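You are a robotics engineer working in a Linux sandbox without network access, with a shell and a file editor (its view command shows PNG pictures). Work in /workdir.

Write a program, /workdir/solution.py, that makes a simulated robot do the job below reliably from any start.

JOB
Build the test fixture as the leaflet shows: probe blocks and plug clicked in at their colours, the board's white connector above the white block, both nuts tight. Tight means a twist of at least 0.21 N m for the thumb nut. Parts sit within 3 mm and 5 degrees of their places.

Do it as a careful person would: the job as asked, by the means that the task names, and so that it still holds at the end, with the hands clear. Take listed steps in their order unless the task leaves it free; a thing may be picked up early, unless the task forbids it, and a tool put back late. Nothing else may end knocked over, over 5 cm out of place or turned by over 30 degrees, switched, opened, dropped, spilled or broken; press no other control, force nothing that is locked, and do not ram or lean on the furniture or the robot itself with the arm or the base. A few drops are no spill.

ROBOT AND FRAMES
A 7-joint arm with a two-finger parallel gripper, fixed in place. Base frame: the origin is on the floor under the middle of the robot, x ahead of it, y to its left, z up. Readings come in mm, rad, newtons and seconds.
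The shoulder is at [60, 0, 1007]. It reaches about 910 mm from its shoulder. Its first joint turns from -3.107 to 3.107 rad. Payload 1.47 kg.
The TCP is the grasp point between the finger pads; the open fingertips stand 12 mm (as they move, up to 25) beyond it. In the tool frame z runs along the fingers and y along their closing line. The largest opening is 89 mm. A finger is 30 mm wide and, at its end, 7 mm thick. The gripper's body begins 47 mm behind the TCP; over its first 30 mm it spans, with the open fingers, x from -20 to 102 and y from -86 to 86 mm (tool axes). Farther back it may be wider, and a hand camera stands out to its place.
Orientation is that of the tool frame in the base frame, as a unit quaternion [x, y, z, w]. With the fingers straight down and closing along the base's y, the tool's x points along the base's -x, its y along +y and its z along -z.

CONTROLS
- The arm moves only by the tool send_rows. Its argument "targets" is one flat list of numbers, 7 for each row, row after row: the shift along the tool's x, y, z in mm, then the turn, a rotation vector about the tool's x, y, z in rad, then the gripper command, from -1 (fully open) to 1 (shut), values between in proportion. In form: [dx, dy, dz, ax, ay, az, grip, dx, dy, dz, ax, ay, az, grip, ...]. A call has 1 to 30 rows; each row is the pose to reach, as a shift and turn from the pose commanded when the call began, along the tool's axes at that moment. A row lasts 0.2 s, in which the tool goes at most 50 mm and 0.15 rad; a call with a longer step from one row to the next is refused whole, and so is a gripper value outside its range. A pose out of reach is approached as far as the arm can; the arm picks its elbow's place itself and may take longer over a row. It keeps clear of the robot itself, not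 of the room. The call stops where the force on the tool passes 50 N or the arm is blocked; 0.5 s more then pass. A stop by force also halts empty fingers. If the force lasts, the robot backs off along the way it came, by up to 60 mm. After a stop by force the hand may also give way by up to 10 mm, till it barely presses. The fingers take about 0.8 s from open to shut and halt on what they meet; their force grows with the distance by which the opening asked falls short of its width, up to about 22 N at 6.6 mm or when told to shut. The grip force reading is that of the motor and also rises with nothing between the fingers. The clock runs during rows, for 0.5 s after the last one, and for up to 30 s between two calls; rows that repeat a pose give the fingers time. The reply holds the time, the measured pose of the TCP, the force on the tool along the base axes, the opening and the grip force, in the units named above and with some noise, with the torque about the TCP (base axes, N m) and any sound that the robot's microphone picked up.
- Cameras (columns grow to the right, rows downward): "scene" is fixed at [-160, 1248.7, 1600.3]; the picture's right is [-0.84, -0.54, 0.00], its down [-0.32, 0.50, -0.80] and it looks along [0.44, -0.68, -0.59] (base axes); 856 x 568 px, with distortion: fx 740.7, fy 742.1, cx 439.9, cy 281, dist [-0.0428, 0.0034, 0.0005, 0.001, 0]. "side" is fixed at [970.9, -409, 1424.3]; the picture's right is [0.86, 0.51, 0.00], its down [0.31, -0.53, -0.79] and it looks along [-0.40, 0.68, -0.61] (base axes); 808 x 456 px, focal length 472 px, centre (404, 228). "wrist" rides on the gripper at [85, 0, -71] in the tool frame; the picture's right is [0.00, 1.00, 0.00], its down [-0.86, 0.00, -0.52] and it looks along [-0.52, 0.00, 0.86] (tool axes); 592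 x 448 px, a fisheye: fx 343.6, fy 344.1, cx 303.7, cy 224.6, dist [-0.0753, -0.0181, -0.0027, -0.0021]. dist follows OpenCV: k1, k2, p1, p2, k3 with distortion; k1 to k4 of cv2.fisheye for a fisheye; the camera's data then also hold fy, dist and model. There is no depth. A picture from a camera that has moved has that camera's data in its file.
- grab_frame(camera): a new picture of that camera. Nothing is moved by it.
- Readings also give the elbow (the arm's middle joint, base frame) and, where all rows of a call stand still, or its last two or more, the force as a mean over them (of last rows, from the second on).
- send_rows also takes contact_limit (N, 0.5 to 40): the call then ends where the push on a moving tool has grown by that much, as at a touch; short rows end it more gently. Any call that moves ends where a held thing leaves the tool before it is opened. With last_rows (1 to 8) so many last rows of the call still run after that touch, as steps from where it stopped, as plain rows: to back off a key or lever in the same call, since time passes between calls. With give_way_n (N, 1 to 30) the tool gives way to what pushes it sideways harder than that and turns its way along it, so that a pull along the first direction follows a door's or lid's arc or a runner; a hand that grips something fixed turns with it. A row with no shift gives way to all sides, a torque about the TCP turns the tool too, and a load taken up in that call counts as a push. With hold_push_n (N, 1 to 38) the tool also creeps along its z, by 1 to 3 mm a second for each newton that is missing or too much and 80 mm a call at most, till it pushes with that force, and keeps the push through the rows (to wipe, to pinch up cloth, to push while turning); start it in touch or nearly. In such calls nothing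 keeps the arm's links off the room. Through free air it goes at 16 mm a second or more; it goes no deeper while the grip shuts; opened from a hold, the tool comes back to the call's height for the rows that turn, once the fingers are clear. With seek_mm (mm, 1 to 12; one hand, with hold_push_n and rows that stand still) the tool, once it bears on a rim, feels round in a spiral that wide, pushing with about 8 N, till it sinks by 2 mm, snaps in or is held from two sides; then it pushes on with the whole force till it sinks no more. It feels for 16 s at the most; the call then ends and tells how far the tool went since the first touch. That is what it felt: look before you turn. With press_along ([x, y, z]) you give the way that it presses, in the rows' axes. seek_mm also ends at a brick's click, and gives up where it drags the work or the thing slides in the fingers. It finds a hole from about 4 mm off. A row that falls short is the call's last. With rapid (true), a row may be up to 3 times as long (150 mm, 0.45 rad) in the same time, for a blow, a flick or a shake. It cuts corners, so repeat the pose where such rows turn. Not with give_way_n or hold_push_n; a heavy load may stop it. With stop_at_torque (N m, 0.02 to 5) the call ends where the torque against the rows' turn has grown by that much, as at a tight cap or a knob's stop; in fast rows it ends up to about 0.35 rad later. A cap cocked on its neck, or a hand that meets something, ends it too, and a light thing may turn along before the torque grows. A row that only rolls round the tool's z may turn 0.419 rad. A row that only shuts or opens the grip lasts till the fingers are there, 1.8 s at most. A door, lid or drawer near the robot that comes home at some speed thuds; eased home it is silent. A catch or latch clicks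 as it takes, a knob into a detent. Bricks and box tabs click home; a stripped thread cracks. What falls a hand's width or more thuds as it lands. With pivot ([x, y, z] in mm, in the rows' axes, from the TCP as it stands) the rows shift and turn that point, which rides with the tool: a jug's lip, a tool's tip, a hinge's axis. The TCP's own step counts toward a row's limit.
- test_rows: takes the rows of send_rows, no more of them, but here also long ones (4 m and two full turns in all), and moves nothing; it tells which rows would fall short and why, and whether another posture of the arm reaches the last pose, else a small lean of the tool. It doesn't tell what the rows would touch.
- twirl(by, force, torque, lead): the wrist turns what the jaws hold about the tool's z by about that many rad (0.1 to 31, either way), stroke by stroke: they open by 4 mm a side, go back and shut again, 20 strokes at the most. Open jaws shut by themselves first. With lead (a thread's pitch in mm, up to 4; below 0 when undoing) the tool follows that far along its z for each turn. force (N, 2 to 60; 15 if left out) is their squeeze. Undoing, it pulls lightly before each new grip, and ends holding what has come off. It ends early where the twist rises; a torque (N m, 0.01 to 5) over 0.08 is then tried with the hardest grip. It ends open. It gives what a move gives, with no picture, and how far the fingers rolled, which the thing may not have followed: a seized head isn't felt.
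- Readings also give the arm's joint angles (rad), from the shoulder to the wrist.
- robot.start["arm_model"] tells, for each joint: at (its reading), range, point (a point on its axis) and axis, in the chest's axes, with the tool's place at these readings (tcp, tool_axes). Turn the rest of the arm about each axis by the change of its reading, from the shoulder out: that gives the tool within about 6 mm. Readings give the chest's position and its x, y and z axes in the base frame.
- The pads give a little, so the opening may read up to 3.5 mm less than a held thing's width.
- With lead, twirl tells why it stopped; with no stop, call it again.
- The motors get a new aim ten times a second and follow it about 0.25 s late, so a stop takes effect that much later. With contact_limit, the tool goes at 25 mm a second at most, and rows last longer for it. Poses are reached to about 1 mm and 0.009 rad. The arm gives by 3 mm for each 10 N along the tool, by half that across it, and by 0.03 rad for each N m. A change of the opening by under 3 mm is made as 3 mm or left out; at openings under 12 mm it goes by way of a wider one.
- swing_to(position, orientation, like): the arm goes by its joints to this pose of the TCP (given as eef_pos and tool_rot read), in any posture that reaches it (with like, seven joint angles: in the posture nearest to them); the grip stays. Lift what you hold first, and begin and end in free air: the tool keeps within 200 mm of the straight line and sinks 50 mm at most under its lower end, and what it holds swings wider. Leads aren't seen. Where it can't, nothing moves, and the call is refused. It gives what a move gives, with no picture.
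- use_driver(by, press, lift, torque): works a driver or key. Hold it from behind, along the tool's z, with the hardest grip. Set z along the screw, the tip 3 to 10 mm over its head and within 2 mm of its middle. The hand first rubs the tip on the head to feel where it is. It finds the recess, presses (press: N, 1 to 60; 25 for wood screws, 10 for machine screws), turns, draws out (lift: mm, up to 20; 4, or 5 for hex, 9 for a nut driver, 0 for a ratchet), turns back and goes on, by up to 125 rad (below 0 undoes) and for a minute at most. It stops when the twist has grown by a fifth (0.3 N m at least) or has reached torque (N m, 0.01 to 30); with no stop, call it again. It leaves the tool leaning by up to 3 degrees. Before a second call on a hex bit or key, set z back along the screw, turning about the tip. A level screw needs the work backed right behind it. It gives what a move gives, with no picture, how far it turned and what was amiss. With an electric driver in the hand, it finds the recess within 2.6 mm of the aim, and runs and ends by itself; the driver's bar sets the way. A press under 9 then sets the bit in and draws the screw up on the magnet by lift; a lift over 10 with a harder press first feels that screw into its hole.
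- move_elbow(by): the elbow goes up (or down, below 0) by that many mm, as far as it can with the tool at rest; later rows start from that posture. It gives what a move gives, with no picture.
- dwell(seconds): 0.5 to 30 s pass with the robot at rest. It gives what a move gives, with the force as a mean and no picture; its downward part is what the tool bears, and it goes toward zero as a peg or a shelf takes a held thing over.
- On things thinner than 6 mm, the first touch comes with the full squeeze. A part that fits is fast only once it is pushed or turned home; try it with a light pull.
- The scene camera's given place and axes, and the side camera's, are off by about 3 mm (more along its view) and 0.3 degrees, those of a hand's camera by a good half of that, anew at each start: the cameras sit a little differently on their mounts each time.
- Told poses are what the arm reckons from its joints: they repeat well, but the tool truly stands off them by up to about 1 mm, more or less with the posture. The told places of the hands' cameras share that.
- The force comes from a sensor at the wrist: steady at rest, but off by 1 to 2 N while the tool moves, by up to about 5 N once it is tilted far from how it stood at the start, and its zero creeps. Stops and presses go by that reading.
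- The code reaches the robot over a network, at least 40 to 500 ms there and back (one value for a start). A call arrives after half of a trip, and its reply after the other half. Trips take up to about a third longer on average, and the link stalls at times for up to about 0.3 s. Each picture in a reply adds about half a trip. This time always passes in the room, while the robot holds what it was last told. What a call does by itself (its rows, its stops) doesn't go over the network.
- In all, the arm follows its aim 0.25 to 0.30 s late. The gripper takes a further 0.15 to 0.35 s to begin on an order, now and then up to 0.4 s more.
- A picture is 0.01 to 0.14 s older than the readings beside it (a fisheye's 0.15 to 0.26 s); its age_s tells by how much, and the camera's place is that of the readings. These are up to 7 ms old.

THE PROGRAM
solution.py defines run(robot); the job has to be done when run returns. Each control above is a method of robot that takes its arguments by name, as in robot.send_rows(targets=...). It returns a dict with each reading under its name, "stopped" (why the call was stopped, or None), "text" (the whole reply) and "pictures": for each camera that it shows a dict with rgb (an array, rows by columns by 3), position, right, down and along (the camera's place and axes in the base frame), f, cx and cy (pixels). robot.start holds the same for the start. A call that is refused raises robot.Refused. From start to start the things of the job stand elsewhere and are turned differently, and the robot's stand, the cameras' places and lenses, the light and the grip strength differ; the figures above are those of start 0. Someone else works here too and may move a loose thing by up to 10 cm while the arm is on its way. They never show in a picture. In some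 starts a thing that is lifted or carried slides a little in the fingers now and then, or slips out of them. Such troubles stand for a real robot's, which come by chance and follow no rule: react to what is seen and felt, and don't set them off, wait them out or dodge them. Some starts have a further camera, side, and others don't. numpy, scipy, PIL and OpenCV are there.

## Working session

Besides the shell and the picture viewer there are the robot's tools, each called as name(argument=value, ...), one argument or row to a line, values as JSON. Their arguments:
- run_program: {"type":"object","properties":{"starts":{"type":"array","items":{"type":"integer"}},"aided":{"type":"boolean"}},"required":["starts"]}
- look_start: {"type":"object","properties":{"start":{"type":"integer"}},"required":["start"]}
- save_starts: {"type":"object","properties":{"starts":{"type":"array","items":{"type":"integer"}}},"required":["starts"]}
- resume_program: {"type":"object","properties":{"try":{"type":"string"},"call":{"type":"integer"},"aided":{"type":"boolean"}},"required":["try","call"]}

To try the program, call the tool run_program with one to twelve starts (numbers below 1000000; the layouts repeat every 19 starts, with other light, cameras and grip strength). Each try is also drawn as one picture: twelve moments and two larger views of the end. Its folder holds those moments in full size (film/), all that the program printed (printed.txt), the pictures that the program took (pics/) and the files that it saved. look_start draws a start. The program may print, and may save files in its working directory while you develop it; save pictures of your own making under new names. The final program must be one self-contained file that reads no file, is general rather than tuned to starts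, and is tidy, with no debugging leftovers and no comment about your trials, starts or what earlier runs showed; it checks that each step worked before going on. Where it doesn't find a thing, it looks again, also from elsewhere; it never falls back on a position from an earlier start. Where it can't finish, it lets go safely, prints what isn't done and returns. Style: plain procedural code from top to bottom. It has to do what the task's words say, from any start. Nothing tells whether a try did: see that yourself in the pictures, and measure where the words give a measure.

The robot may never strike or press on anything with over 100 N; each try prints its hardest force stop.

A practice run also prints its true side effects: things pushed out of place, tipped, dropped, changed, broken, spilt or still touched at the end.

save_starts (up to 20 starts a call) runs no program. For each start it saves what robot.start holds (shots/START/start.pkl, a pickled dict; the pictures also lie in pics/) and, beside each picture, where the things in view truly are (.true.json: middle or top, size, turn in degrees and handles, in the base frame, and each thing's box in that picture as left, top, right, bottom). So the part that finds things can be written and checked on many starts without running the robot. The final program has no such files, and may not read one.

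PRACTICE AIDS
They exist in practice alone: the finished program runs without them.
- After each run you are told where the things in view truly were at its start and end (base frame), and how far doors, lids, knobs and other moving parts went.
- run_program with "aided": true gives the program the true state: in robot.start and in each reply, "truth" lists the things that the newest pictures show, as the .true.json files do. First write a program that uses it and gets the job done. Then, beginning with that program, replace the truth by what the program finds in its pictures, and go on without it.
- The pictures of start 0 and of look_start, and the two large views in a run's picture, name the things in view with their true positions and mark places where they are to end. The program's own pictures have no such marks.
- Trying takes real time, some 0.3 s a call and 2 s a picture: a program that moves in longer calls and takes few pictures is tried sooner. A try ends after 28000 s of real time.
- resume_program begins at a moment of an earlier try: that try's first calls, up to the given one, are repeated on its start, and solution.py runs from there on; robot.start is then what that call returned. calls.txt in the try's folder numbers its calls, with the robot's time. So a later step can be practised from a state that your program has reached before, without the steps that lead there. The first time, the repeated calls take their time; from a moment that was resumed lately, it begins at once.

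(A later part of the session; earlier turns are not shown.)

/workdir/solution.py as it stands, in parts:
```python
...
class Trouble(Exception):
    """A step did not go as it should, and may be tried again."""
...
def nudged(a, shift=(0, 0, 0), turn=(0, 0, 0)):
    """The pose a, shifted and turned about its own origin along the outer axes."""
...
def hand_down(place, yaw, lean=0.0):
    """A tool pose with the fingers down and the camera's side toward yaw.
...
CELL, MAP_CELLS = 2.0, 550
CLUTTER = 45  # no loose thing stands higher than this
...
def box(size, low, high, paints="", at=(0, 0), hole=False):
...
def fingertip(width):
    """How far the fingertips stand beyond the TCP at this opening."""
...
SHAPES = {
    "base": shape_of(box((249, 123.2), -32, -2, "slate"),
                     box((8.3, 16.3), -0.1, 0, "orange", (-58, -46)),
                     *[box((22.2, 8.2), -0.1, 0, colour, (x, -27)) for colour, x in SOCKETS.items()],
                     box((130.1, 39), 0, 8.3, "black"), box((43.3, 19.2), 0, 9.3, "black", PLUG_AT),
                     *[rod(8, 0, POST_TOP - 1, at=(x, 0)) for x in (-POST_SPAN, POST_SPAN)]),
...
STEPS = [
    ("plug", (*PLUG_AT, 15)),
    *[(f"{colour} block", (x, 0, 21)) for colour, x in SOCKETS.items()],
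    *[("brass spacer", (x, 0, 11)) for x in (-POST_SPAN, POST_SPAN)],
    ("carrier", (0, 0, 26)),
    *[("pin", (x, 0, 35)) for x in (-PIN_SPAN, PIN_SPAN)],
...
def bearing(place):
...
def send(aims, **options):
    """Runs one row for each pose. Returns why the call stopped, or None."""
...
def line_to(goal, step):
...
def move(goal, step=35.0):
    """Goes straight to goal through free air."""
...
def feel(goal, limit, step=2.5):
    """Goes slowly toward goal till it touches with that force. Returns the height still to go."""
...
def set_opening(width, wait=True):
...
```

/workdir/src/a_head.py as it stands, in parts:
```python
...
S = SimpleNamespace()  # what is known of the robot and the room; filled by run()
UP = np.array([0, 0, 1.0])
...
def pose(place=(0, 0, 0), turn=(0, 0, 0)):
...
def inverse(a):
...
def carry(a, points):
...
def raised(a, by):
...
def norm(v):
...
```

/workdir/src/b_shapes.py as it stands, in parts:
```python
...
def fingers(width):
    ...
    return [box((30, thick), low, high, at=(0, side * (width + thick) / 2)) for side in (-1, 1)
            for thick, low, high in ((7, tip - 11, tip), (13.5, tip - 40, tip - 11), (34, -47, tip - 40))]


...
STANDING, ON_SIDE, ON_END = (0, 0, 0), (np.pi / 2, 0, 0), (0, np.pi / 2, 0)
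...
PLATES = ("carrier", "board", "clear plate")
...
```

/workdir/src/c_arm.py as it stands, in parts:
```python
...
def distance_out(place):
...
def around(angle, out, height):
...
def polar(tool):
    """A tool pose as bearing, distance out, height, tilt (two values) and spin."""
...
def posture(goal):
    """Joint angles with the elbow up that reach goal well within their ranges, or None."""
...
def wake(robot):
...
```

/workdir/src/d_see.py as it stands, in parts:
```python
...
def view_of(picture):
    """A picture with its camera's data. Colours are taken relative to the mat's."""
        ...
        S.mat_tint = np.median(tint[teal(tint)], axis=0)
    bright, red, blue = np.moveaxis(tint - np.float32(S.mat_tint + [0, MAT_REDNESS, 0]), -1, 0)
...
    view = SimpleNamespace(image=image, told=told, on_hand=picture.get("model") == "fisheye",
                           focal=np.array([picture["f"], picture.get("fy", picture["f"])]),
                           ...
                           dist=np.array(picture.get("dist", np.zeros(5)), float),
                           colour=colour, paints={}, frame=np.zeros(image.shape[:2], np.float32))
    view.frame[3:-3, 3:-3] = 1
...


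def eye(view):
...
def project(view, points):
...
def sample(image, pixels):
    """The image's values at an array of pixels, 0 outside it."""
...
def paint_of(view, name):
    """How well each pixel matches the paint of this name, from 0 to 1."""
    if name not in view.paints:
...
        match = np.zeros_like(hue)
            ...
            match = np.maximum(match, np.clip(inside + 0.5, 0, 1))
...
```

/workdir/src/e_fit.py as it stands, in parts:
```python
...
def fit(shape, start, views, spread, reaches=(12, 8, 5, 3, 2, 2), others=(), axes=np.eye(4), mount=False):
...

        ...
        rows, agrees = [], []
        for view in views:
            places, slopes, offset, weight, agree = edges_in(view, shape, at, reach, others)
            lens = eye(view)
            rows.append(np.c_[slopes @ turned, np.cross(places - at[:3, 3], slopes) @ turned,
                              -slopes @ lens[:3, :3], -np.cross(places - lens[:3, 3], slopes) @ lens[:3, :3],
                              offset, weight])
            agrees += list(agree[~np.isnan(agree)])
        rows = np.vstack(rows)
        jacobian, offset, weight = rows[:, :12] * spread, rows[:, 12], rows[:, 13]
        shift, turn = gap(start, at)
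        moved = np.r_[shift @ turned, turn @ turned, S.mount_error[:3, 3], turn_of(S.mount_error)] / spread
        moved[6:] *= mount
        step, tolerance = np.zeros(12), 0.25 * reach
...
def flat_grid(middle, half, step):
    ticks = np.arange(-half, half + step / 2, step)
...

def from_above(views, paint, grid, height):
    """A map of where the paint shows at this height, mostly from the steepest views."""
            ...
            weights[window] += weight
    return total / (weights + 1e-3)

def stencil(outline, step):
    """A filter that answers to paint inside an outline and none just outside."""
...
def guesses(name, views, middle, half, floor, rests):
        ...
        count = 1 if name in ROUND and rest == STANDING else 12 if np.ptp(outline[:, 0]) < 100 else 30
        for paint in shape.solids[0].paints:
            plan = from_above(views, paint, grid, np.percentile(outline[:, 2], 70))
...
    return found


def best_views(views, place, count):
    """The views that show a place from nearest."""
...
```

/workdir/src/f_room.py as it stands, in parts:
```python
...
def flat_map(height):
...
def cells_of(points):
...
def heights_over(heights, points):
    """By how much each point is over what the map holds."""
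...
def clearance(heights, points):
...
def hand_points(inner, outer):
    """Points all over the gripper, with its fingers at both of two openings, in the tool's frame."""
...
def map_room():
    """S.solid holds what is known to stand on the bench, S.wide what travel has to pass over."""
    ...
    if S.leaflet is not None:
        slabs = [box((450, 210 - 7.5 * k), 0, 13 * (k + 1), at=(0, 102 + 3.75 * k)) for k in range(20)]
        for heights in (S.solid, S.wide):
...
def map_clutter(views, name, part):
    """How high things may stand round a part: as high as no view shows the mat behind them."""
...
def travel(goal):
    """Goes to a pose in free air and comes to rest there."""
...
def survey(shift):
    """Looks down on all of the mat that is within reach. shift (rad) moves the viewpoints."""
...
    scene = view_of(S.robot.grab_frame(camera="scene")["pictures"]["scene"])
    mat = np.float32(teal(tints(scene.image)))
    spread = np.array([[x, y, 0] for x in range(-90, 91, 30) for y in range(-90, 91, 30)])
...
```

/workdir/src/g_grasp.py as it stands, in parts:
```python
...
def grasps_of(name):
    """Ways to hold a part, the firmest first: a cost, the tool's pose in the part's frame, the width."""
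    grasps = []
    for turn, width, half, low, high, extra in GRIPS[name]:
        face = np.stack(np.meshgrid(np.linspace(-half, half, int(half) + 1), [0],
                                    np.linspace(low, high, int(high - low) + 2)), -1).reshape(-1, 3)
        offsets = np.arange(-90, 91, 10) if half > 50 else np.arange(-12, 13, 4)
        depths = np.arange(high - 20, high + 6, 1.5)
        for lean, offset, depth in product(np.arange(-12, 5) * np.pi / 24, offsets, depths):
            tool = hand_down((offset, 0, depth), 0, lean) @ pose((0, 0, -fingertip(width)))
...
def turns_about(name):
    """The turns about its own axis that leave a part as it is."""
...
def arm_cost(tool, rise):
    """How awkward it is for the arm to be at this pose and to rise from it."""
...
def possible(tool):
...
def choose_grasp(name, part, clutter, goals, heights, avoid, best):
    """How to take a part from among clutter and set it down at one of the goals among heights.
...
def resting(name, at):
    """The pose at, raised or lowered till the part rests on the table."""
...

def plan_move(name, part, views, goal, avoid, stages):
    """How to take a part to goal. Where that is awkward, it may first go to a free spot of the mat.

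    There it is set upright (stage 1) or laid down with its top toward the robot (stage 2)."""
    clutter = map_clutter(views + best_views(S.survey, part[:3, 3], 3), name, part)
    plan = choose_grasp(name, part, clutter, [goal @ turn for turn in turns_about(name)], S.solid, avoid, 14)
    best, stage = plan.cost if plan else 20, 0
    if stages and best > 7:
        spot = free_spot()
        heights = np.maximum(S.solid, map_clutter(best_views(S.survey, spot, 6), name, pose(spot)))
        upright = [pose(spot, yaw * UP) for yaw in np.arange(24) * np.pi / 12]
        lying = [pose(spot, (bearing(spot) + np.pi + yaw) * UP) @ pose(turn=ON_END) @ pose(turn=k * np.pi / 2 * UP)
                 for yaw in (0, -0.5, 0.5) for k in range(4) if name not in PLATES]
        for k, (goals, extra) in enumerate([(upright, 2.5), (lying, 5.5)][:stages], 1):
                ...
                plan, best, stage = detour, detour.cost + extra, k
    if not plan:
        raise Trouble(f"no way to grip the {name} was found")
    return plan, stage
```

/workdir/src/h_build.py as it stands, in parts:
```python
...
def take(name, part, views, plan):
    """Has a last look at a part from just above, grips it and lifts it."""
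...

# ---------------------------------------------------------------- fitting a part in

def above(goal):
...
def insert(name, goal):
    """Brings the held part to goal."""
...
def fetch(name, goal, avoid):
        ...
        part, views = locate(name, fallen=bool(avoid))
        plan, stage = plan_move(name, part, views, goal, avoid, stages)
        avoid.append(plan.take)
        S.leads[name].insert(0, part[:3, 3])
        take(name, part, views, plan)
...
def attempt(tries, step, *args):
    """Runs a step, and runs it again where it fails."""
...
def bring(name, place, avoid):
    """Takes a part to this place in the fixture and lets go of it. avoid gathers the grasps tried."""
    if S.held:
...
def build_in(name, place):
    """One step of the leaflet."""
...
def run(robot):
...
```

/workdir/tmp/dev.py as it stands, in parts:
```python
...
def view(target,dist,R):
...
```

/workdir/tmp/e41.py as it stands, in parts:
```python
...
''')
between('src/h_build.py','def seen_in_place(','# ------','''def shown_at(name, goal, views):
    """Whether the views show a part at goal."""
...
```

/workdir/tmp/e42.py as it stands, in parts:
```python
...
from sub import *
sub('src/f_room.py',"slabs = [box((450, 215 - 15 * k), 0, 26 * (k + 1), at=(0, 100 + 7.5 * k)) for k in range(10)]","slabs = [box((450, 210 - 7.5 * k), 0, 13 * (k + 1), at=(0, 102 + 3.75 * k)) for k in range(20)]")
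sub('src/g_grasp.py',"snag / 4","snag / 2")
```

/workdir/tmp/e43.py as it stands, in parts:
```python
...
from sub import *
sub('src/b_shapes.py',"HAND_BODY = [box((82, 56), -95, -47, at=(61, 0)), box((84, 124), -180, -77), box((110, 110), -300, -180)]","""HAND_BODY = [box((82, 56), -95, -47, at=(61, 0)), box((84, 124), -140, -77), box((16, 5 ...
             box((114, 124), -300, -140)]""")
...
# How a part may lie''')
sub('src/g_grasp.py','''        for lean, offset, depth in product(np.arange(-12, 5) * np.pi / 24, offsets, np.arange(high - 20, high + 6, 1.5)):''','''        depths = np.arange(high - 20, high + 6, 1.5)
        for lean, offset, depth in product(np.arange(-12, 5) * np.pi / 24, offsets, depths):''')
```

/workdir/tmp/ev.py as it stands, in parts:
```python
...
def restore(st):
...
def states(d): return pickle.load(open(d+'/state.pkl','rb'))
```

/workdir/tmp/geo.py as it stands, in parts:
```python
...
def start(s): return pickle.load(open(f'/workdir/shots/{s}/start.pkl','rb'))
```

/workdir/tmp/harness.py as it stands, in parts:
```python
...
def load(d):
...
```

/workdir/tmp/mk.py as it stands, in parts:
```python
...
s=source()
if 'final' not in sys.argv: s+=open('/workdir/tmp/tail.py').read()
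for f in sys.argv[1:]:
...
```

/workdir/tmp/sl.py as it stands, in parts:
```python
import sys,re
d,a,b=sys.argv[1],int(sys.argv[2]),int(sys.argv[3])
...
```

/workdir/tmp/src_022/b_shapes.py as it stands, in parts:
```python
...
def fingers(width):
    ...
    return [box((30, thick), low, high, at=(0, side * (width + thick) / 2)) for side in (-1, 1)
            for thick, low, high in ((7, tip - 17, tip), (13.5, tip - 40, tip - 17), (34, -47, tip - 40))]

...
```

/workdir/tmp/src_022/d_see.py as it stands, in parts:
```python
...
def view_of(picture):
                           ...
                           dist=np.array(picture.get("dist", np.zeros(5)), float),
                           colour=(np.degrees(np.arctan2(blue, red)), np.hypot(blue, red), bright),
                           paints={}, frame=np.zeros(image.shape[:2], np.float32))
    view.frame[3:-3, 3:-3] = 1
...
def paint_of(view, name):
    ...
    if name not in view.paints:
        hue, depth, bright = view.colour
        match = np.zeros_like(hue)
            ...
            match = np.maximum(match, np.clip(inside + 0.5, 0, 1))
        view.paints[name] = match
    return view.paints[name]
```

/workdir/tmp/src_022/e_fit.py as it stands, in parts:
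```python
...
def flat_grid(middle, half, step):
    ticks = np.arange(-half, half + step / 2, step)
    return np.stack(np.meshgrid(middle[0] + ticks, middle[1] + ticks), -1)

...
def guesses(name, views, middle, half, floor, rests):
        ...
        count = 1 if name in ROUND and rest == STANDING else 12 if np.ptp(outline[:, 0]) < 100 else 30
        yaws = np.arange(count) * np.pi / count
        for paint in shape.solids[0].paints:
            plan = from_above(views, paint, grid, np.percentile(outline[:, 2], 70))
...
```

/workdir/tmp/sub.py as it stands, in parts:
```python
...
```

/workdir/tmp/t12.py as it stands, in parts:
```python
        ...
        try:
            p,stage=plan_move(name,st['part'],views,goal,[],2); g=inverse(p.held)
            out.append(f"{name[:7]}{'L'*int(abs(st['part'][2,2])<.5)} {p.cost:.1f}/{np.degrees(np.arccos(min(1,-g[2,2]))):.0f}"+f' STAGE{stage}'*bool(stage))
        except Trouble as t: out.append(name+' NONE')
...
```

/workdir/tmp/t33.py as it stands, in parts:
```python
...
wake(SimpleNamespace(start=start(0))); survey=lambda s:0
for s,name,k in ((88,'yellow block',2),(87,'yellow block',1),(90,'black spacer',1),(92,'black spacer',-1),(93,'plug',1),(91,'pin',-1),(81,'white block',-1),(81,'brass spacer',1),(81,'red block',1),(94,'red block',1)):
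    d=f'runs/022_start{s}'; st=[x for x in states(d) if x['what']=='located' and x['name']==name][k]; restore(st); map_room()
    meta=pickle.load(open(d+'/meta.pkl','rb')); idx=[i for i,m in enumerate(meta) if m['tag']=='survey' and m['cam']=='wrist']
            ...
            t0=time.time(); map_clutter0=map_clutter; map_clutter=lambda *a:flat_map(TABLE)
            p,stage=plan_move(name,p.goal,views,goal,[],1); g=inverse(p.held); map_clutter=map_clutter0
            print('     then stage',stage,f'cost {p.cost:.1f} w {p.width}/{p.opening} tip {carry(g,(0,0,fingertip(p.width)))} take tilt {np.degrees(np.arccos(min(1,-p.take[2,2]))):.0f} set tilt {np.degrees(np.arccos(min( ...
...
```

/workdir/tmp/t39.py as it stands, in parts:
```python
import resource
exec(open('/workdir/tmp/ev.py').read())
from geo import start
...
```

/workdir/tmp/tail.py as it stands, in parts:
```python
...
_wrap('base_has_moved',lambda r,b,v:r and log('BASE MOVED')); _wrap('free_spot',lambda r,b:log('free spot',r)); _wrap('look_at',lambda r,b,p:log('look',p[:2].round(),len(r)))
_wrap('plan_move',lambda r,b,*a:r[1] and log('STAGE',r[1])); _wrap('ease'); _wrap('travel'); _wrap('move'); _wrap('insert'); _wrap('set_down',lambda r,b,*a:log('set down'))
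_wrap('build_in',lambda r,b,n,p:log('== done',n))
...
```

```bash
cd /workdir; cat > tmp/e44.py <<'E'
import sys; sys.path.insert(0,'/workdir/tmp')
from sub import *
sub('src/d_see.py','''    bright, red, blue = np.moveaxis(tint - np.float32(S.mat_tint + [0, MAT_REDNESS, 0]), -1, 0)
''','''    bright, red, blue = np.moveaxis(tint - np.float32(S.mat_tint + [0, MAT_REDNESS, 0]), -1, 0)
    colour = np.float16([np.degrees(np.arctan2(blue, red)), np.hypot(blue, red), bright])
''')
sub('src/d_see.py','''                           colour=(np.degrees(np.arctan2(blue, red)), np.hypot(blue, red), bright),
                           paints={}, frame''','''                           colour=colour, paints={}, frame''')
sub('src/d_see.py','hue, depth, bright = view.colour','hue, depth, bright = np.float32(view.colour)')
sub('src/d_see.py','''        view.paints[name] = match
    return view.paints[name]''','''        view.paints[name] = np.uint8(255 * match)
    return view.paints[name] * np.float32(1 / 255)''')
sub('src/e_fit.py','''    return np.stack(np.meshgrid(middle[0] + ticks, middle[1] + ticks), -1)''','''    return np.stack(np.meshgrid(np.float32(middle[0] + ticks), np.float32(middle[1] + ticks), copy=False), -1)''')
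between('src/e_fit.py','''    for view in views:
        near = np.abs(grid''','''    return total / (weights''','''    for view in views:
        lens = eye(view)[:3, 3]
        rows, columns = (np.flatnonzero(np.abs(ticks - at) < 1.1 * (lens[2] - height))
                         for ticks, at in ((grid[:, 0, 1], lens[1]), (grid[0, :, 0], lens[0])))
        if len(rows) and len(columns):
            window = np.ix_(rows, columns)
            places = np.dstack([grid[window], np.full(grid[window].shape[:2], height)])
            pixels = project(view, places)
            weight = sample(view.open, pixels) * ((lens[2] - height) / norm(places - lens)) ** 12
            total[window] += weight * sample(paint_of(view, paint), pixels)
            weights[window] += weight
''')
between('src/e_fit.py','''        yaws = np.arange(count) * np.pi / count
''','''    return found


def best_views''','''        for paint in shape.solids[0].paints:
            plan = from_above(views, paint, grid, np.percentile(outline[:, 2], 70))
            best, yaws = np.zeros((2, *plan.shape), np.float32)
            for yaw in np.arange(count) * np.pi / count:
                answer = cv2.filter2D(plan, -1, stencil(carry(pose(turn=yaw * UP), outline)[:, :2], step))
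                yaws[answer > best] = yaw
                best = np.maximum(best, answer)
            for row, column in np.argwhere((best > 0.2) & (best == cv2.dilate(best, np.ones((11, 11))))):
                found.append((best[row, column], pose((*grid[row, column], 0), yaws[row, column] * UP) @ lying))
''')
sub('src/f_room.py','''    scene = view_of(S.robot.grab_frame(camera="scene")["pictures"]["scene"])
''','''    S.survey = []
    scene = view_of(S.robot.grab_frame(camera="scene")["pictures"]["scene"])
''')
sub('src/b_shapes.py','((7, tip - 17, tip), (13.5, tip - 40, tip - 17), (34, -47, tip - 40))','((7, tip - 11, tip), (13.5, tip - 40, tip - 11), (34, -47, tip - 40))')
E
python tmp/e44.py; python tmp/t39.py
```

```text
start 88 MB 0.6s
11 views 191 MB 1.0s
leaflet 235 MB 3.8s
0.8749922177633975
base 235 MB 6.2s
plug [0.8, 0.37, 0.35]  244 MB 7.0s
red block [0.94, 0.45, 0.37]  248 MB 7.8s
yellow block [0.97, 0.54, 0.48]  250 MB 8.6s
blue block [0.88]  253 MB 9.3s
white block [0.96, 0.61, 0.54]  253 MB 10.0s
brass spacer [0.96, 0.94, 0.62]  275 MB 11.1s
carrier [0.76]  275 MB 11.7s
pin [0.87, 0.86, 0.7]  282 MB 12.5s
board [0.82, 0.21, 0.19]  282 MB 13.3s
black spacer [0.99, 0.94, 0.58]  288 MB 14.5s
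clear plate [0.96]  288 MB 15.0s
nut [0.98, 0.97, 0.4]  288 MB 15.4s
grasps 288 MB 20.1s
```

```bash
cd /workdir; cat > tmp/e45.py <<'E'
import sys; sys.path.insert(0,'/workdir/tmp')
from sub import *
sub('src/g_grasp.py','''    grasps = []
''','''    grasps = []
    leans = np.radians([*np.arange(-90, 31, 7.5), *([] if name in PLATES else [-135, -120, -105, 90, 105, 120])])
''')
sub('src/g_grasp.py','product(np.arange(-12, 5) * np.pi / 24, offsets, depths)','product(leans, offsets, depths)')
sub('src/g_grasp.py','''        depths = np.arange(high - 20, high + 6, 1.5)
''','''        depths = np.arange(min(high - 20, low + 4), high + 6, 1.5) if half < 50 else np.arange(high - 20, high + 6, 1.5)
''')
E
cat > tmp/t40.py <<'E'
exec(open('/workdir/tmp/ev.py').read())
from geo import start
wake(SimpleNamespace(start=start(0))); S.base=S.leaflet=None; S.placed=[]; map_room(); fl=flat_map(TABLE)
spot=around(0.8,560,TABLE); up=[pose(spot,y*UP) for y in np.arange(24)*np.pi/12]
for name,rest in (('red block',0),('red block',1),('pin',0),('brass spacer',0),('plug',1)):
  for r in (480,560,620):
    out=[]; t0=time.time()
    for yaw in (0,45,90,135,180):
        part=resting(name,pose(around(0.3,r,TABLE),(0.3+np.pi+np.radians(yaw))*UP)@pose(turn=ON_END)@pose(turn=rest*np.pi/2*UP))
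        p=choose_grasp(name,part,fl,[resting(name,g) for g in up],S.solid,[],12)
        out.append('None' if p is None else f'{p.cost:.1f}/{np.degrees(np.arccos(min(1,-p.take[2,2]))):.0f}')
    print(name,rest,r,out,f'{time.time()-t0:.0f}s',flush=True)
E
timeout 560 python tmp/t40.py
```

```text
red block 0 480 ['3.7/60', '4.3/60', '3.8/60', '3.8/68', '4.6/38'] 39s
red block 0 560 ['3.7/60', '3.8/60', '3.8/60', '4.6/38', '4.8/30'] 37s
red block 0 620 ['3.7/60', '3.8/60', '3.8/60', '4.9/23', 'None'] 37s
red block 1 480 ['4.6/68', '5.2/68', '4.7/68', '4.7/68', '5.6/38'] 48s
red block 1 560 ['4.6/68', '4.7/68', '4.7/68', '5.7/38', '5.9/23'] 51s
red block 1 620 ['4.6/68', '4.7/68', '4.7/68', '5.9/23', 'None'] 53s
pin 0 480 ['9.0/60', '7.1/68', '7.1/68', '7.1/68', '9.0/60'] 28s
pin 0 560 ['6.9/68', '7.6/68', '7.0/68', '7.6/68', '6.9/68'] 26s
pin 0 620 ['6.9/68', '7.1/68', '7.0/68', '7.1/68', '6.9/68'] 24s
brass spacer 0 480 ['7.6/60', '6.7/68', '6.7/68', '6.7/68', '7.6/60'] 29s
brass spacer 0 560 ['6.6/68', '7.2/68', '6.7/68', '7.2/68', '6.6/68'] 27s
brass spacer 0 620 ['6.6/68', '6.7/68', '6.7/68', '6.7/68', '6.6/68'] 25s
plug 1 480 ['4.1/23', '4.1/23', '4.2/23', '4.1/23', '4.1/23'] 37s
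plug 1 560 ['4.1/23', '4.1/23', '4.2/23', '4.1/23', '4.1/23'] 37s
plug 1 620 ['4.6/68', '4.1/23', '4.2/23', '4.1/23', '4.6/68'] 42s
```

```bash
cd /workdir; cat > tmp/e45.py <<'E'
import sys; sys.path.insert(0,'/workdir/tmp')
from sub import *
sub('src/g_grasp.py','''    grasps = []
''','''    grasps = []
    leans = np.radians([*np.arange(-90, 31, 7.5), *([] if name in PLATES else [-135, -120, -105, 90, 105, 120])])
''')
sub('src/g_grasp.py','product(np.arange(-12, 5) * np.pi / 24, offsets, depths)','product(leans, offsets, depths)')
sub('src/g_grasp.py','for yaw in (0, -0.5, 0.5) for k','for yaw in (0, -1, 1, -2, 2) for k')
sub('src/g_grasp.py','or laid down with its top toward the robot (stage 2)','or laid down so that this can be done next (stage 2)')
s=open('/workdir/tmp/t33.py').read()
s=s.replace("for s,name,k in (","for s,name,k in ((110,'white block',-1),(99,'board',0),").replace("d=f'runs/022_start{s}'","d=glob.glob(f'runs/02[23]_start{s}')[0]")
open('/workdir/tmp/t33.py','w').write(s)
E
python tmp/e45.py; python tmp/t33.py; python tmp/t12.py runs/023_start{97,98,110,112,113}
```

```text
110 white block no way to grip the white block was found 19
99 board [891.5   29.39 757.82] stage 1 cost 5.6 w 22/38 tip [-0. -0.  6.] take tilt 46 set tilt 60 t 21
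88 yellow block [362.42 466.38 752.17] stage 1 cost 9.4 w 34/42 tip [12.  0. -5.] take tilt 60 set tilt 30 t 16
87 yellow block [491.15 189.66 793.25] stage 1 cost 4.4 w 34/50 tip [-8.  0. -8.] take tilt 39 set tilt 38 t 10
90 black spacer [ 640.07 -335.18  748.71] stage 2 cost 5.6 w 18/34 tip [4. 0. 6.] take tilt 7 set tilt 8 t 14
     then stage 0 cost 5.7 w 18/34 tip [-0.  0.  9.] take tilt 30 set tilt 60 t 6
92 black spacer [667.11 252.46 748.72] stage 2 cost 5.6 w 18/34 tip [4. 0. 6.] take tilt 8 set tilt 8 t 14
     then stage 0 cost 5.8 w 18/34 tip [-0.  0.  9.] take tilt 30 set tilt 60 t 6
93 plug no way to grip the plug was found 17
91 pin [387.65 560.28 746.87] stage 2 cost 6.9 w 14/30 tip [-4.  0.  0.] take tilt 0 set tilt 0 t 10
     then stage 1 cost 6.9 w 14/30 tip [ 8.  -0.  -4.5] take tilt 68 set tilt 23 t 9
81 white block no way to grip the white block was found 19
81 brass spacer [ 315.99 -109.31  750.96] stage 0 cost 2.8 w 18/34 tip [ 0.   0.  -1.5] take tilt 23 set tilt 23 t 1
81 red block [520.97 129.56 752.2 ] stage 2 cost 4.1 w 34/50 tip [  4.    0.  -12.5] take tilt 15 set tilt 15 t 14
     then stage 1 cost 4.6 w 34/50 tip [ 0.  0. -5.] take tilt 38 set tilt 52 t 9
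94 red block [424.87 114.89 757.2 ] stage 1 cost 5.7 w 24/40 tip [-0.  -8.  -6.5] take tilt 45 set tilt 45 t 13
97 plug 1.3/0, red blo 2.3/0, yellow  2.3/0, blue bl 2.4/0, white b 2.4/0, brass s 2.9/23, brass s 2.9/23, carrier 1.6/0, pin 2.4/0, pin 2.4/0, board 3.2/30, black s 1.3/0, black s 1.8/8, clear p 1.2/0, nut 1.5/0, nut 1.5/0
98 plug 1.3/0, plug 1.3/0, red blo 2.3/0, yellow  2.4/0, blue bl 2.3/0, white b 2.3/0, brass s 2.9/23, brass s 2.8/23, carrier 1.4/0, pin 2.4/0, pin 2.4/0, board 2.2/8, black s 1.3/0, black s 1.3/0, clear p 1.2/0, nut 1.5/0, nut 2.5/15
10 plug 1.3/0, red blo 2.3/0, yellow  2.3/0, blue bl 2.4/0, white b 3.3/0, white b 3.3/0, white block NONE, white block NONE, white block NONE, white block NONE, white block NONE, white block NONE, white block NONE
12 plug 1.3/0, red blo 2.9/0, yellow  2.9/0, blue bl 2.3/0, white b 2.3/0, brass s 2.9/23, brass s 2.9/23, carrier 1.4/0, carrier 1.4/0, pin 2.3/0, pin 2.3/0, pin 2.3/0, board 1.8/0, black s 1.3/0, black s 1.3/0, black s 1.3/0, black s 1.3/0, clear p 1.5/8, clear p 1.5/8, nut 1.5/0, nut 1.5/0
13 plug 1.3/0, red blo 2.3/0, yellow  2.3/0, blue bl 2.4/0, white b 2.4/0, brass s 2.8/23, brass s 2.8/23, carrier 1.9/0, pin 2.4/0, pin 2.3/0, board 1.8/0, black s 1.3/0, black s 1.4/0, clear p 1.2/0, nut 1.5/0, nut 1.5/0
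```

```bash
cd /workdir; cat > tmp/t41.py <<'E'
exec(open('/workdir/tmp/ev.py').read())
from geo import start
wake(SimpleNamespace(start=start(0))); survey=lambda s:0
for s,name,k in ((110,'white block',-1),(93,'plug',1),(81,'white block',-1)):
    d=glob.glob(f'runs/02[23]_start{s}')[0]; st=[x for x in states(d) if x['what']=='located' and x['name']==name][k]; restore(st); map_room(); part=st['part']
    out=[]
    for cost,grasp,w in grasps_of(name):
        for end in (part,part@pose(turn=(np.pi,0,0)))[:1+(name=='plug')]:
            for t in turns_about(name):
                tool=end@t@grasp
                if possible(tool):
                    P=carry(tool,hand_points(w,w+8)); h=heights_over(S.solid,P); j=h.argmin()
                    out.append((float(h[j]),cost,w,tool,hand_points(w,w+8)[j]))
    out.sort(key=lambda o:-o[0]); print(s,name,len(out),distance_out(part[:3,3])); n=0
    for h,c,w,tool,p in out[:300]:
        if posture(tool) is not None:
            print(f'  clr {h:.1f} cost {c:.1f} w {w} tilt {np.degrees(np.arccos(min(1,-tool[2,2]))):.0f} spin {polar(tool)[5]:.1f} rise {posture(raised(tool,70)) is not None}',p.round(),carry(inverse(S.leaflet),carry(tool,p)).round()); n+=1
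            if n>3: break
E
python tmp/t41.py
```

```text
110 white block 629 763.8161417800418
  clr -27.6 cost 15.8 w 24 tilt 45 spin 0.1 rise True [11. 23. 25.] [-223.   24.   37.]
  clr -27.6 cost 12.6 w 24 tilt 45 spin 0.1 rise True [11. 23. 25.] [-223.   25.   37.]
  clr -29.0 cost 12.2 w 24 tilt 45 spin 0.1 rise True [15. 23. 25.] [-223.   25.   36.]
  clr -29.9 cost 13.6 w 24 tilt 30 spin 0.1 rise True [11. 23. 25.] [-223.   24.   35.]
93 plug 1966 691.1723392569419
  clr -1.8 cost 8.2 w 38 tilt 0 spin 2.9 rise True [-15.  26.  24.] [-19.  -6.  11.]
  clr -1.8 cost 8.2 w 38 tilt 0 spin 2.9 rise True [-15.  26.  24.] [-19.  -6.  11.]
  clr -1.8 cost 8.0 w 38 tilt 0 spin 2.9 rise True [-15.  26.  24.] [-19.  -5.  11.]
  clr -1.8 cost 8.0 w 38 tilt 0 spin 2.9 rise True [-15.  26.  24.] [-18.  -4.  11.]
81 white block 2386 436.64145083282324
  clr -25.4 cost 10.8 w 34 tilt 58 spin -0.7 rise True [-15.  17.  25.] [ -60. -208.   34.]
  clr -29.3 cost 9.1 w 34 tilt 58 spin -0.7 rise True [-15.  17.  25.] [ -60. -207.   30.]
  clr -65.2 cost 12.1 w 34 tilt 58 spin -0.7 rise True [ 15. -24.  25.] [ -81. -168.   64.]
  clr -66.3 cost 10.6 w 34 tilt 58 spin -0.7 rise True [  8. -28.  24.] [ -84. -166.   63.]
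```

```bash
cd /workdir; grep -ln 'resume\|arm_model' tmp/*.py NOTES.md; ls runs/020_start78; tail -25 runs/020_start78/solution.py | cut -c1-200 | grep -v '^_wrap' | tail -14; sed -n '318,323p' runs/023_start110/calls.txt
```

```text
tmp/dev.py
calls.txt
film
film.png
pics
printed.txt
solution.py
import numpy as np
def run(robot):
    def show(tag,r): print(tag,r['eef_pos'],r['force'],r['width'],r['gripper_force'],r.get('heard'),r.get('stopped'))
    def pic():
        r=robot.grab_frame(camera='wrist'); print([(t['centre'],t['tilt']) for t in r['truth'] if 'pin' in t['name']])
    show('start',robot.start); pic()
    show('shut',robot.send_rows(targets=[0,0,0,0,0,0,1])); pic()
318 541.6 s grab_frame
319 543.9 s send_rows
320 545.1 s send_rows
321 545.4 s grab_frame
322 567.8 s send_rows
323 569.0 s send_rows
```

```bash
cd /workdir; cat > tmp/e46.py <<'E'
import sys; sys.path.insert(0,'/workdir/tmp')
from sub import *
sub('src/g_grasp.py','''def plan_move(name, part, views, goal, avoid, stages):
    """How to take a part to goal. Where that is awkward, it may first go to a free spot of the mat.

    There it is set upright (stage 1) or laid down so that this can be done next (stage 2)."""
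    clutter = map_clutter(views + best_views(S.survey, part[:3, 3], 3), name, part)
''','''def plan_move(name, part, clutter, goal, avoid, stages):
    """How to take a part to goal, or None, and the stage. Where that is awkward, it first goes to a free spot.

    There it is set upright (stage 1) or laid down so that this can be done next (stage 2)."""
''')
sub('src/g_grasp.py','''    if not plan:
        raise Trouble(f"no way to grip the {name} was found")
''','')
sub('src/h_build.py','''        plan, stage = plan_move(name, part, views, goal, avoid, stages)
        avoid.append(plan.take)
''','''        clutter = map_clutter(views + best_views(S.survey, part[:3, 3], 3), name, part)
        plan, stage = plan_move(name, part, clutter, goal, avoid, stages)
        avoid.append(plan.take if plan else part)
        if not plan:
            if stages == 2:
                draw_out(name, part, clutter)
            raise Trouble(f"the {name} could not be gripped where it lay")
''')
sub('src/h_build.py','''# ---------------------------------------------------------------- fitting a part in
''','''def draw_out(name, part, clutter):
    """Puts the shut fingertips lightly on a part that is hemmed in, and draws it toward more room."""
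    body = carry(part, SHAPES[name].solids[0].points)
    top = np.r_[body[:, :2].mean(0), body[:, 2].max()]
    heights = np.maximum(S.solid, clutter)
    room = np.minimum(cv2.distanceTransform(np.uint8(heights < body[:, 2].min() + 12), cv2.DIST_L2, 5) * CELL, 60)
    ways = [45 * np.array([np.cos(angle), np.sin(angle), 0]) for angle in np.arange(16) * np.pi / 8]
    ways.sort(key=lambda way: max(abs(distance_out(top + way) - 540) - 80, 0) / 2
              - sample(room, cells_of(top + np.outer((0.3, 0.6, 1), way))[None]).mean())
    spins = (0, 0.6, -0.6, 1.2, -1.2, 1.8, -1.8, 2.4, -2.4)
    for way, lean, spin in product(ways[:5], (0, -0.25, -0.5, -0.75), spins):
        tool = hand_down(top, bearing(top) + spin, lean) @ pose((15 * (lean < 0), 0, -fingertip(0)))
        path = [nudged(tool, share * way) for share in np.linspace(0, 1, 10)]
        if all(clearance(S.solid, carry(raised(at, -4), hand_points(0, 0))) > 0 for at in path) and all(
                arm_cost(at, 70) < np.inf for at in path[::9]):
            set_opening(0)
            travel(raised(tool, CLUTTER))
            feel(raised(tool, -12), 3, step=4)
            down = [float(v) for v in -UP @ S.aim[:3, :3]]
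            send(line_to(nudged(S.aim, way), 3), hold_push_n=5, press_along=down)
            S.leads[name].insert(0, top + way)
            return move(raised(S.aim, CLUTTER), step=10)


# ---------------------------------------------------------------- fitting a part in
''')
sub('src/f_room.py',"box((450, 210 - 7.5 * k)","box((440, 210 - 7.5 * k)")
sub('tmp/tail.py',"_wrap('ease');","_wrap('draw_out',lambda r,b,n,p,c:log('!! DRAWN',_st(),S.tool[:3,3])); _wrap('ease');")
for f in ('tmp/t33.py','tmp/t12.py'):
    s=open('/workdir/'+f).read()
    s=s.replace("plan_move(name,st['part'],views,goal","plan_move(name,st['part'],map_clutter(views+best_views(S.survey,st['part'][:3,3],3),name,st['part']),goal").replace("plan_move(name,p.goal,views,goal","plan_move(name,p.goal,flat_map(TABLE),goal").replace("; g=inverse(p.held)\n","\n        if p is None: raise Trouble('none')\n        g=inverse(p.held)\n" if 't33' in f else "\n            if p is None: raise Trouble('none')\n            g=inverse(p.held)\n",1)
    open('/workdir/'+f,'w').write(s)
E
python tmp/e46.py; cat > tmp/mkres.py <<'E'
# usage: mkres.py rundir call [last_step]  -> builds a solution.py that resumes from that call
import sys,subprocess
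d,call=sys.argv[1],int(sys.argv[2]); last=int(sys.argv[3]) if len(sys.argv)>3 else 16
open('/workdir/tmp/res.py','w').write(f'''

def _run(robot):
    from geo import start
    st=[s for s in _pk.load(open('/workdir/{d}/state.pkl','rb')) if s['call']<={call}][-1]
    wake(SimpleNamespace(start={{**robot.start,'arm_model':_pk.load(open('/workdir/shots/0/start.pkl','rb'))['arm_model']}})); S.robot=robot
    S.mount_error,S.mat_tint=st['mount'],np.array([4.6,-MAT_REDNESS,-0.05])
    S.base,S.leaflet,S.placed,S.leads=st['base'],st['leaflet'],list(st['placed']),{{}}
    map_room()
    try:
        survey(0)
        for k,(name,place) in list(enumerate(STEPS))[len(S.placed):{last}]:
            if k==len(st['placed']) and st['what']=='located':
                S.leads[name]=[st['part'][:3,3]]; attempt(6,bring,name,pose(place),[np.eye(4)]); S.placed.append((name,pose(place))); map_room()
            else: build_in(name,pose(place))
        print('done')
    except (Trouble,Stuck) as t: print('Stopped',t)
''')
subprocess.run(['python','tmp/mk.py','tmp/res.py'])
E
python tmp/mkres.py runs/023_start110 291 5; python tmp/lint.py; sed -n '289,292p' runs/023_start110/calls.txt; ls shots | head -3
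```

```text
1546 lines
unused []
long []
289 499.3 s send_rows
290 499.5 s grab_frame
291 503.1 s grab_frame
292 507.1 s send_rows
0
1
10
```

```bash
cd /workdir; python tmp/mkres.py runs/023_start110 292 5
```

```text
1546 lines
```

resume_program(
  try="runs/023_start110",
  call=292,
  aided=true,
)

```text
start 110: the program ran to its end; ended at 897 s after 219 calls; force stops 0; side effects: none; picture: runs/024_start110/film.png
truly, at the start (base frame, mm): fixture base middle [478.0, 386.0, 805.0], turned 19.0 degrees; brown carrier plate middle [665.0, 114.0, 756.0], turned -45.0 degrees; sample board middle [767.0, 150.0, 763.0], turned 117.0 degrees; clear pressure plate middle [395.0, 751.0, 757.0], turned -95.0 degrees; short brass spacer middle [418.0, 558.0, 751.0], turned 11.0 degrees; long black spacer middle [298.0, 441.0, 760.0], turned -46.0 degrees; locating pin middle [378.0, 547.0, 752.0], turned 59.0 degrees; short brass spacer middle [119.0, 439.0, 751.0], turned -126.0 degrees; long black spacer middle [182.0, 547.0, 760.0], turned 151.0 degrees; locating pin middle [383.0, 187.0, 752.0], turned -124.0 degrees; red probe block middle [208.0, 497.0, 759.0], turned -46.0 degrees; yellow probe block middle [201.0, 386.0, 759.0], turned 99.0 degrees; blue probe block middle [128.0, 632.0, 759.0], turned -157.0 degrees; white probe block middle [260.0, 415.0, 759.0], turned 125.0 degrees; orange coding plug middle [484.0, 173.0, 753.0], turned -33.0 degrees; thumb nut middle [526.0, 77.0, 748.0], turned 26.0 degrees
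truly, at the end (base frame, mm): fixture base middle [478.0, 386.0, 805.0], turned 19.0 degrees; brown carrier plate middle [665.0, 114.0, 756.0], turned -45.0 degrees; sample board middle [767.0, 150.0, 763.0], turned 117.0 degrees; clear pressure plate middle [395.0, 751.0, 757.0], turned -95.0 degrees; short brass spacer middle [418.0, 558.0, 751.0], turned 11.0 degrees; long black spacer middle [298.0, 441.0, 760.0], turned -46.0 degrees; locating pin middle [378.0, 547.0, 752.0], turned 59.0 degrees; short brass spacer middle [119.0, 439.0, 751.0], turned -126.0 degrees; long black spacer middle [182.0, 547.0, 760.0], turned 151.0 degrees; locating pin middle [383.0, 187.0, 752.0], turned -124.0 degrees; red probe block middle [430.0, 370.0, 793.0], turned -162.0 degrees; yellow probe block middle [462.0, 381.0, 793.0], turned 19.0 degrees; blue probe block middle [494.0, 392.0, 793.0], turned 19.0 degrees; white probe block middle [526.0, 403.0, 793.0], turned 19.0 degrees; orange coding plug middle [409.0, 314.0, 787.0], turned -161.0 degrees; thumb nut middle [526.0, 77.0, 748.0], turned 26.0 degrees
the white block could not be gripped where it lay; trying again
the white block could not be gripped where it lay; trying again
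done
calls 219 pics 53 time 897.3 real 314
```

```bash
cd /workdir; python tmp/sl.py runs/024_start110 0 70 | grep -v 'look \[\|refit\|feel left -0' | cut -c1-150
```

```text
0 [32 546s] survey 9
2 [38 557s] located white block [481.75 635.8 757.14] err [-0.25 -0.2 0.14] tilt 90/90 dyaw 0.5 fallen
3 [38 557s] plan None
4 [69 602s] survey 9
5 [69 602s] free spot [ 62. 598. 740.]
6 [69 602s] plan None
7 [69 602s] plan None
8 [73 630s] feel left 11.1 F [-0.5 -0.1 0.7] w 0.0 TOUCH
9 [75 636s] !! DRAWN F [-0.3 0.4 0.1] w 0.0 [432.6 610.2 825.4]
12 [88 654s] located white block [483.34 635.21 757.13] err [0.34 0.21 0.13] tilt 90/90 dyaw 0.3 fallen
13 [88 654s] plan None
14 [119 698s] survey 9
15 [119 698s] free spot [ 62. 598. 740.]
16 [119 698s] plan None
17 [119 698s] plan None
18 [123 730s] feel left 11.3 F [-0.5 0.3 0.3] w 0.0 TOUCH
19 [125 736s] !! DRAWN F [-0.4 0.4 0.4] w 0.0 [438.7 609.9 838.4]
21 [132 744s] located white block [463.86 606.65 759.15] err [-0.14 -0.35 0.15] tilt 0/0 dyaw -0.0 fallen
22 [132 744s] plan None
23 [163 788s] survey 9
24 [163 788s] free spot [ 64. 598. 740.]
25 [163 788s] plan cost 4.3 w 24/40 tip [ -0. -12. -9.5] lean 23 spin -0.1 t 9.0
26 [163 788s] plan None
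27 [163 788s] STAGE 1
30 [175 819s] taken F [-0.4 0.3 0. ] w 24.0 
31 [179 830s] feel left 4.5 part [-323.45 334.77 -12.37] F [-0.4 0.3 0.9] w 24.0 TOUCH
32 [183 836s] set down
34 [191 844s] located white block [ 63.28 599.26 759.18] err [-0.72 0.26 0.18] tilt 0/0 dyaw -0.2 fallen
35 [191 844s] plan cost 2.9 w 34/50 tip [ 0. 0. -8.] lean 0 spin -1.6 t 0.3
38 [203 865s] taken F [-0.6 0.5 -0.2] w 34.1 
39 [207 875s] inhand err [1.11 0.4 0.2 ] tilt 0/1 dyaw -0.5 
40 [213 887s] feel left 7.8 part [51.85 -0.19 22.81] F [-0.1 1.2 0.5] w 34.1 TOUCH
41 [214 890s] press part [52.23 0.08 21.41] F [-8.6 -7.9 24.7] w 34.1 snap
42 [215 892s] press part [52.13 0.11 21.41] F [0.1 2.2 2.3] w 34.1 
```

```bash
cd /workdir; cat > tmp/e47.py <<'E'
import sys; sys.path.insert(0,'/workdir/tmp')
from sub import *
sub('src/h_build.py','''        avoid.append(plan.take if plan else part)
        if not plan:
            if stages == 2:
                draw_out(name, part, clutter)
            raise Trouble(f"the {name} could not be gripped where it lay")
''','''        if not plan and stages == 2:
            draw_out(name, part, clutter)
        avoid.append(plan.take if plan else S.aim)
        if not plan:
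            raise Trouble(f"the {name} could not be gripped where it lay")
''')
sub('src/h_build.py','avoid gathers the grasps tried.','avoid gathers the tool poses tried on it.')
E
python tmp/e47.py; python tmp/mk.py final; python tmp/lint.py
```

```text
1464 lines
unused []
long []
```

run_program(
  starts=[128,129,118],
)

```text
start 128: the program ran to its end; ended at 1393 s after 653 calls; force stops 0; side effects: none; picture: runs/025_start128/film.png
truly, at the start (base frame, mm): fixture base middle [447.0, -221.0, 805.0], turned -176.0 degrees; brown carrier plate middle [451.0, -440.0, 756.0], turned -90.0 degrees; sample board middle [576.0, -431.0, 763.0], turned -108.0 degrees; clear pressure plate middle [651.0, 230.0, 757.0], turned 103.0 degrees; short brass spacer middle [639.0, -22.0, 751.0], turned 12.0 degrees; long black spacer middle [562.0, 135.0, 760.0], turned 44.0 degrees; locating pin middle [312.0, 52.0, 752.0], turned 45.0 degrees; short brass spacer middle [332.0, 266.0, 751.0], turned -140.0 degrees; long black spacer middle [378.0, -81.0, 760.0], turned -96.0 degrees; locating pin middle [431.0, 308.0, 752.0], turned 163.0 degrees; red probe block middle [550.0, 87.0, 759.0], turned 107.0 degrees; yellow probe block middle [365.0, 71.0, 759.0], turned 102.0 degrees; blue probe block middle [308.0, 141.0, 759.0], turned -175.0 degrees; white probe block middle [554.0, -42.0, 759.0], turned 9.0 degrees; orange coding plug middle [277.0, -326.0, 753.0], turned -133.0 degrees; thumb nut middle [358.0, -417.0, 748.0], turned 127.0 degrees
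truly, at the end (base frame, mm): fixture base middle [447.0, -221.0, 805.0], turned -176.0 degrees; brown carrier plate middle [447.0, -221.0, 798.0], turned 4.0 degrees; sample board middle [447.0, -221.0, 824.0], turned -176.0 degrees; clear pressure plate middle [448.0, -221.0, 833.0], turned 4.0 degrees; short brass spacer middle [554.0, -213.0, 783.0], turned 40.0 degrees; long black spacer middle [339.0, -229.0, 822.0], turned -19.0 degrees; locating pin middle [529.0, -215.0, 807.0], turned 35.0 degrees; short brass spacer middle [340.0, -229.0, 783.0], turned 147.0 degrees; long black spacer middle [555.0, -213.0, 822.0], turned -99.0 degrees; red probe block middle [498.0, -217.0, 793.0], turned 4.0 degrees; yellow probe block middle [464.0, -220.0, 793.0], turned -176.0 degrees; blue probe block middle [430.0, -222.0, 793.0], turned -176.0 degrees; white probe block middle [396.0, -225.0, 793.0], turned 4.0 degrees; orange coding plug middle [531.0, -169.0, 787.0], turned 4.0 degrees; thumb nut middle [339.0, -229.0, 858.0], turned 120.0 degrees; thumb nut middle [555.0, -213.0, 858.0], turned 135.0 degrees
The fixture is built and both nuts are tight.

start 129: the program ran to its end; ended at 1610 s after 1057 calls; force stops 0; side effects: none; picture: runs/025_start129/film.png
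truly, at the start (base frame, mm): fixture base middle [478.0, 386.0, 805.0], turned 19.0 degrees; brown carrier plate middle [665.0, 114.0, 756.0], turned -45.0 degrees; sample board middle [767.0, 150.0, 763.0], turned 117.0 degrees; clear pressure plate middle [395.0, 751.0, 757.0], turned -95.0 degrees; short brass spacer middle [418.0, 558.0, 751.0], turned 11.0 degrees; long black spacer middle [298.0, 441.0, 760.0], turned -46.0 degrees; locating pin middle [378.0, 547.0, 752.0], turned 59.0 degrees; short brass spacer middle [119.0, 439.0, 751.0], turned -126.0 degrees; long black spacer middle [182.0, 547.0, 760.0], turned 151.0 degrees; locating pin middle [383.0, 187.0, 752.0], turned -124.0 degrees; red probe block middle [208.0, 497.0, 759.0], turned -46.0 degrees; yellow probe block middle [201.0, 386.0, 759.0], turned 99.0 degrees; blue probe block middle [128.0, 632.0, 759.0], turned -157.0 degrees; white probe block middle [260.0, 415.0, 759.0], turned 125.0 degrees; orange coding plug middle [484.0, 173.0, 753.0], turned -33.0 degrees; thumb nut middle [526.0, 77.0, 748.0], turned 26.0 degrees
truly, at the end (base frame, mm): fixture base middle [478.0, 386.0, 805.0], turned 19.0 degrees; brown carrier plate middle [478.0, 386.0, 798.0], turned 19.0 degrees; sample board middle [626.0, 282.0, 752.0], turned 62.0 degrees; clear pressure plate middle [395.0, 751.0, 757.0], turned -95.0 degrees; short brass spacer middle [376.0, 351.0, 783.0], turned 71.0 degrees; long black spacer middle [298.0, 441.0, 760.0], turned -46.0 degrees; locating pin middle [400.0, 360.0, 807.0], turned 4.0 degrees; short brass spacer middle [580.0, 420.0, 783.0], turned 104.0 degrees; long black spacer middle [182.0, 547.0, 760.0], turned 151.0 degrees; locating pin middle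 [479.0, 505.0, 747.0], turned 38.0 degrees; red probe block middle [430.0, 370.0, 794.0], turned -162.0 degrees; yellow probe block middle [462.0, 381.0, 794.0], turned 19.0 degrees; blue probe block middle [494.0, 392.0, 794.0], turned 18.0 degrees; white probe block middle [526.0, 403.0, 793.0], turned -161.0 degrees; orange coding plug middle [409.0, 314.0, 787.0], turned -161.0 degrees; thumb nut middle [526.0, 77.0, 748.0], turned 26.0 degrees
the board slipped out of the fingers; trying again
the board did not go in; trying again
the hand was held up: stopped in row 7: the force on the tool changed by as much as was asked; the commanded pose now lies on the row's line, as far along as the tool got; trying again
the board was not gripped as planned; trying again
the board was not gripped as planned; trying again
the board was not gripped as planned; trying again
the board was not gripped as planned; trying again
the board was not gripped as planned; trying again
Stopped: the hand was held up: stopped in row 7: the force on the tool changed by as much as was asked; the commanded pose now lies on the row's line, as far along as the tool got. Not done: board, black spacer, black spacer, clear plate, nut, nut

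start 118: the program ran to its end; ended at 1451 s after 692 calls; force stops 0; side effects: none; picture: runs/025_start118/film.png
truly, at the start (base frame, mm): fixture base middle [650.0, 69.0, 805.0], turned 44.0 degrees; brown carrier plate middle [807.0, -98.0, 756.0], turned -45.0 degrees; sample board middle [892.0, 29.0, 758.0], turned -133.0 degrees; clear pressure plate middle [461.0, 403.0, 757.0], turned -49.0 degrees; short brass spacer middle [639.0, 322.0, 751.0], turned -105.0 degrees; long black spacer middle [589.0, 252.0, 760.0], turned -127.0 degrees; locating pin middle [677.0, 245.0, 752.0], turned -82.0 degrees; short brass spacer middle [612.0, 351.0, 751.0], turned 106.0 degrees; long black spacer middle [327.0, 283.0, 760.0], turned -48.0 degrees; locating pin middle [531.0, 93.0, 752.0], turned 56.0 degrees; red probe block middle [308.0, 203.0, 759.0], turned 173.0 degrees; yellow probe block middle [386.0, 170.0, 759.0], turned 151.0 degrees; blue probe block middle [201.0, 381.0, 759.0], turned 17.0 degrees; white probe block middle [411.0, 266.0, 759.0], turned -49.0 degrees; orange coding plug middle [656.0, -149.0, 753.0], turned -19.0 degrees; thumb nut middle [712.0, -98.0, 748.0], turned -133.0 degrees
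truly, at the end (base frame, mm): fixture base middle [650.0, 69.0, 805.0], turned 44.0 degrees; brown carrier plate middle [650.0, 69.0, 798.0], turned 44.0 degrees; sample board middle [651.0, 69.0, 824.0], turned 44.0 degrees; clear pressure plate middle [649.0, 68.0, 833.0], turned -136.0 degrees; short brass spacer middle [572.0, -6.0, 783.0], turned -115.0 degrees; long black spacer middle [573.0, -6.0, 822.0], turned -158.0 degrees; locating pin middle [592.0, 12.0, 807.0], turned -54.0 degrees; short brass spacer middle [728.0, 144.0, 783.0], turned -118.0 degrees; long black spacer middle [728.0, 144.0, 822.0], turned -79.0 degrees; locating pin middle [709.0, 126.0, 807.0], turned 69.0 degrees; red probe block middle [613.0, 33.0, 793.0], turned -137.0 degrees; yellow probe block middle [637.0, 57.0, 793.0], turned -136.0 degrees; blue probe block middle [662.0, 80.0, 793.0], turned -136.0 degrees; white probe block middle [686.0, 104.0, 793.0], turned -136.0 degrees; orange coding plug middle [618.0, -26.0, 787.0], turned -136.0 degrees; thumb nut middle [572.0, -7.0, 858.0], turned -148.0 degrees
The fixture is built and both nuts are tight.
```

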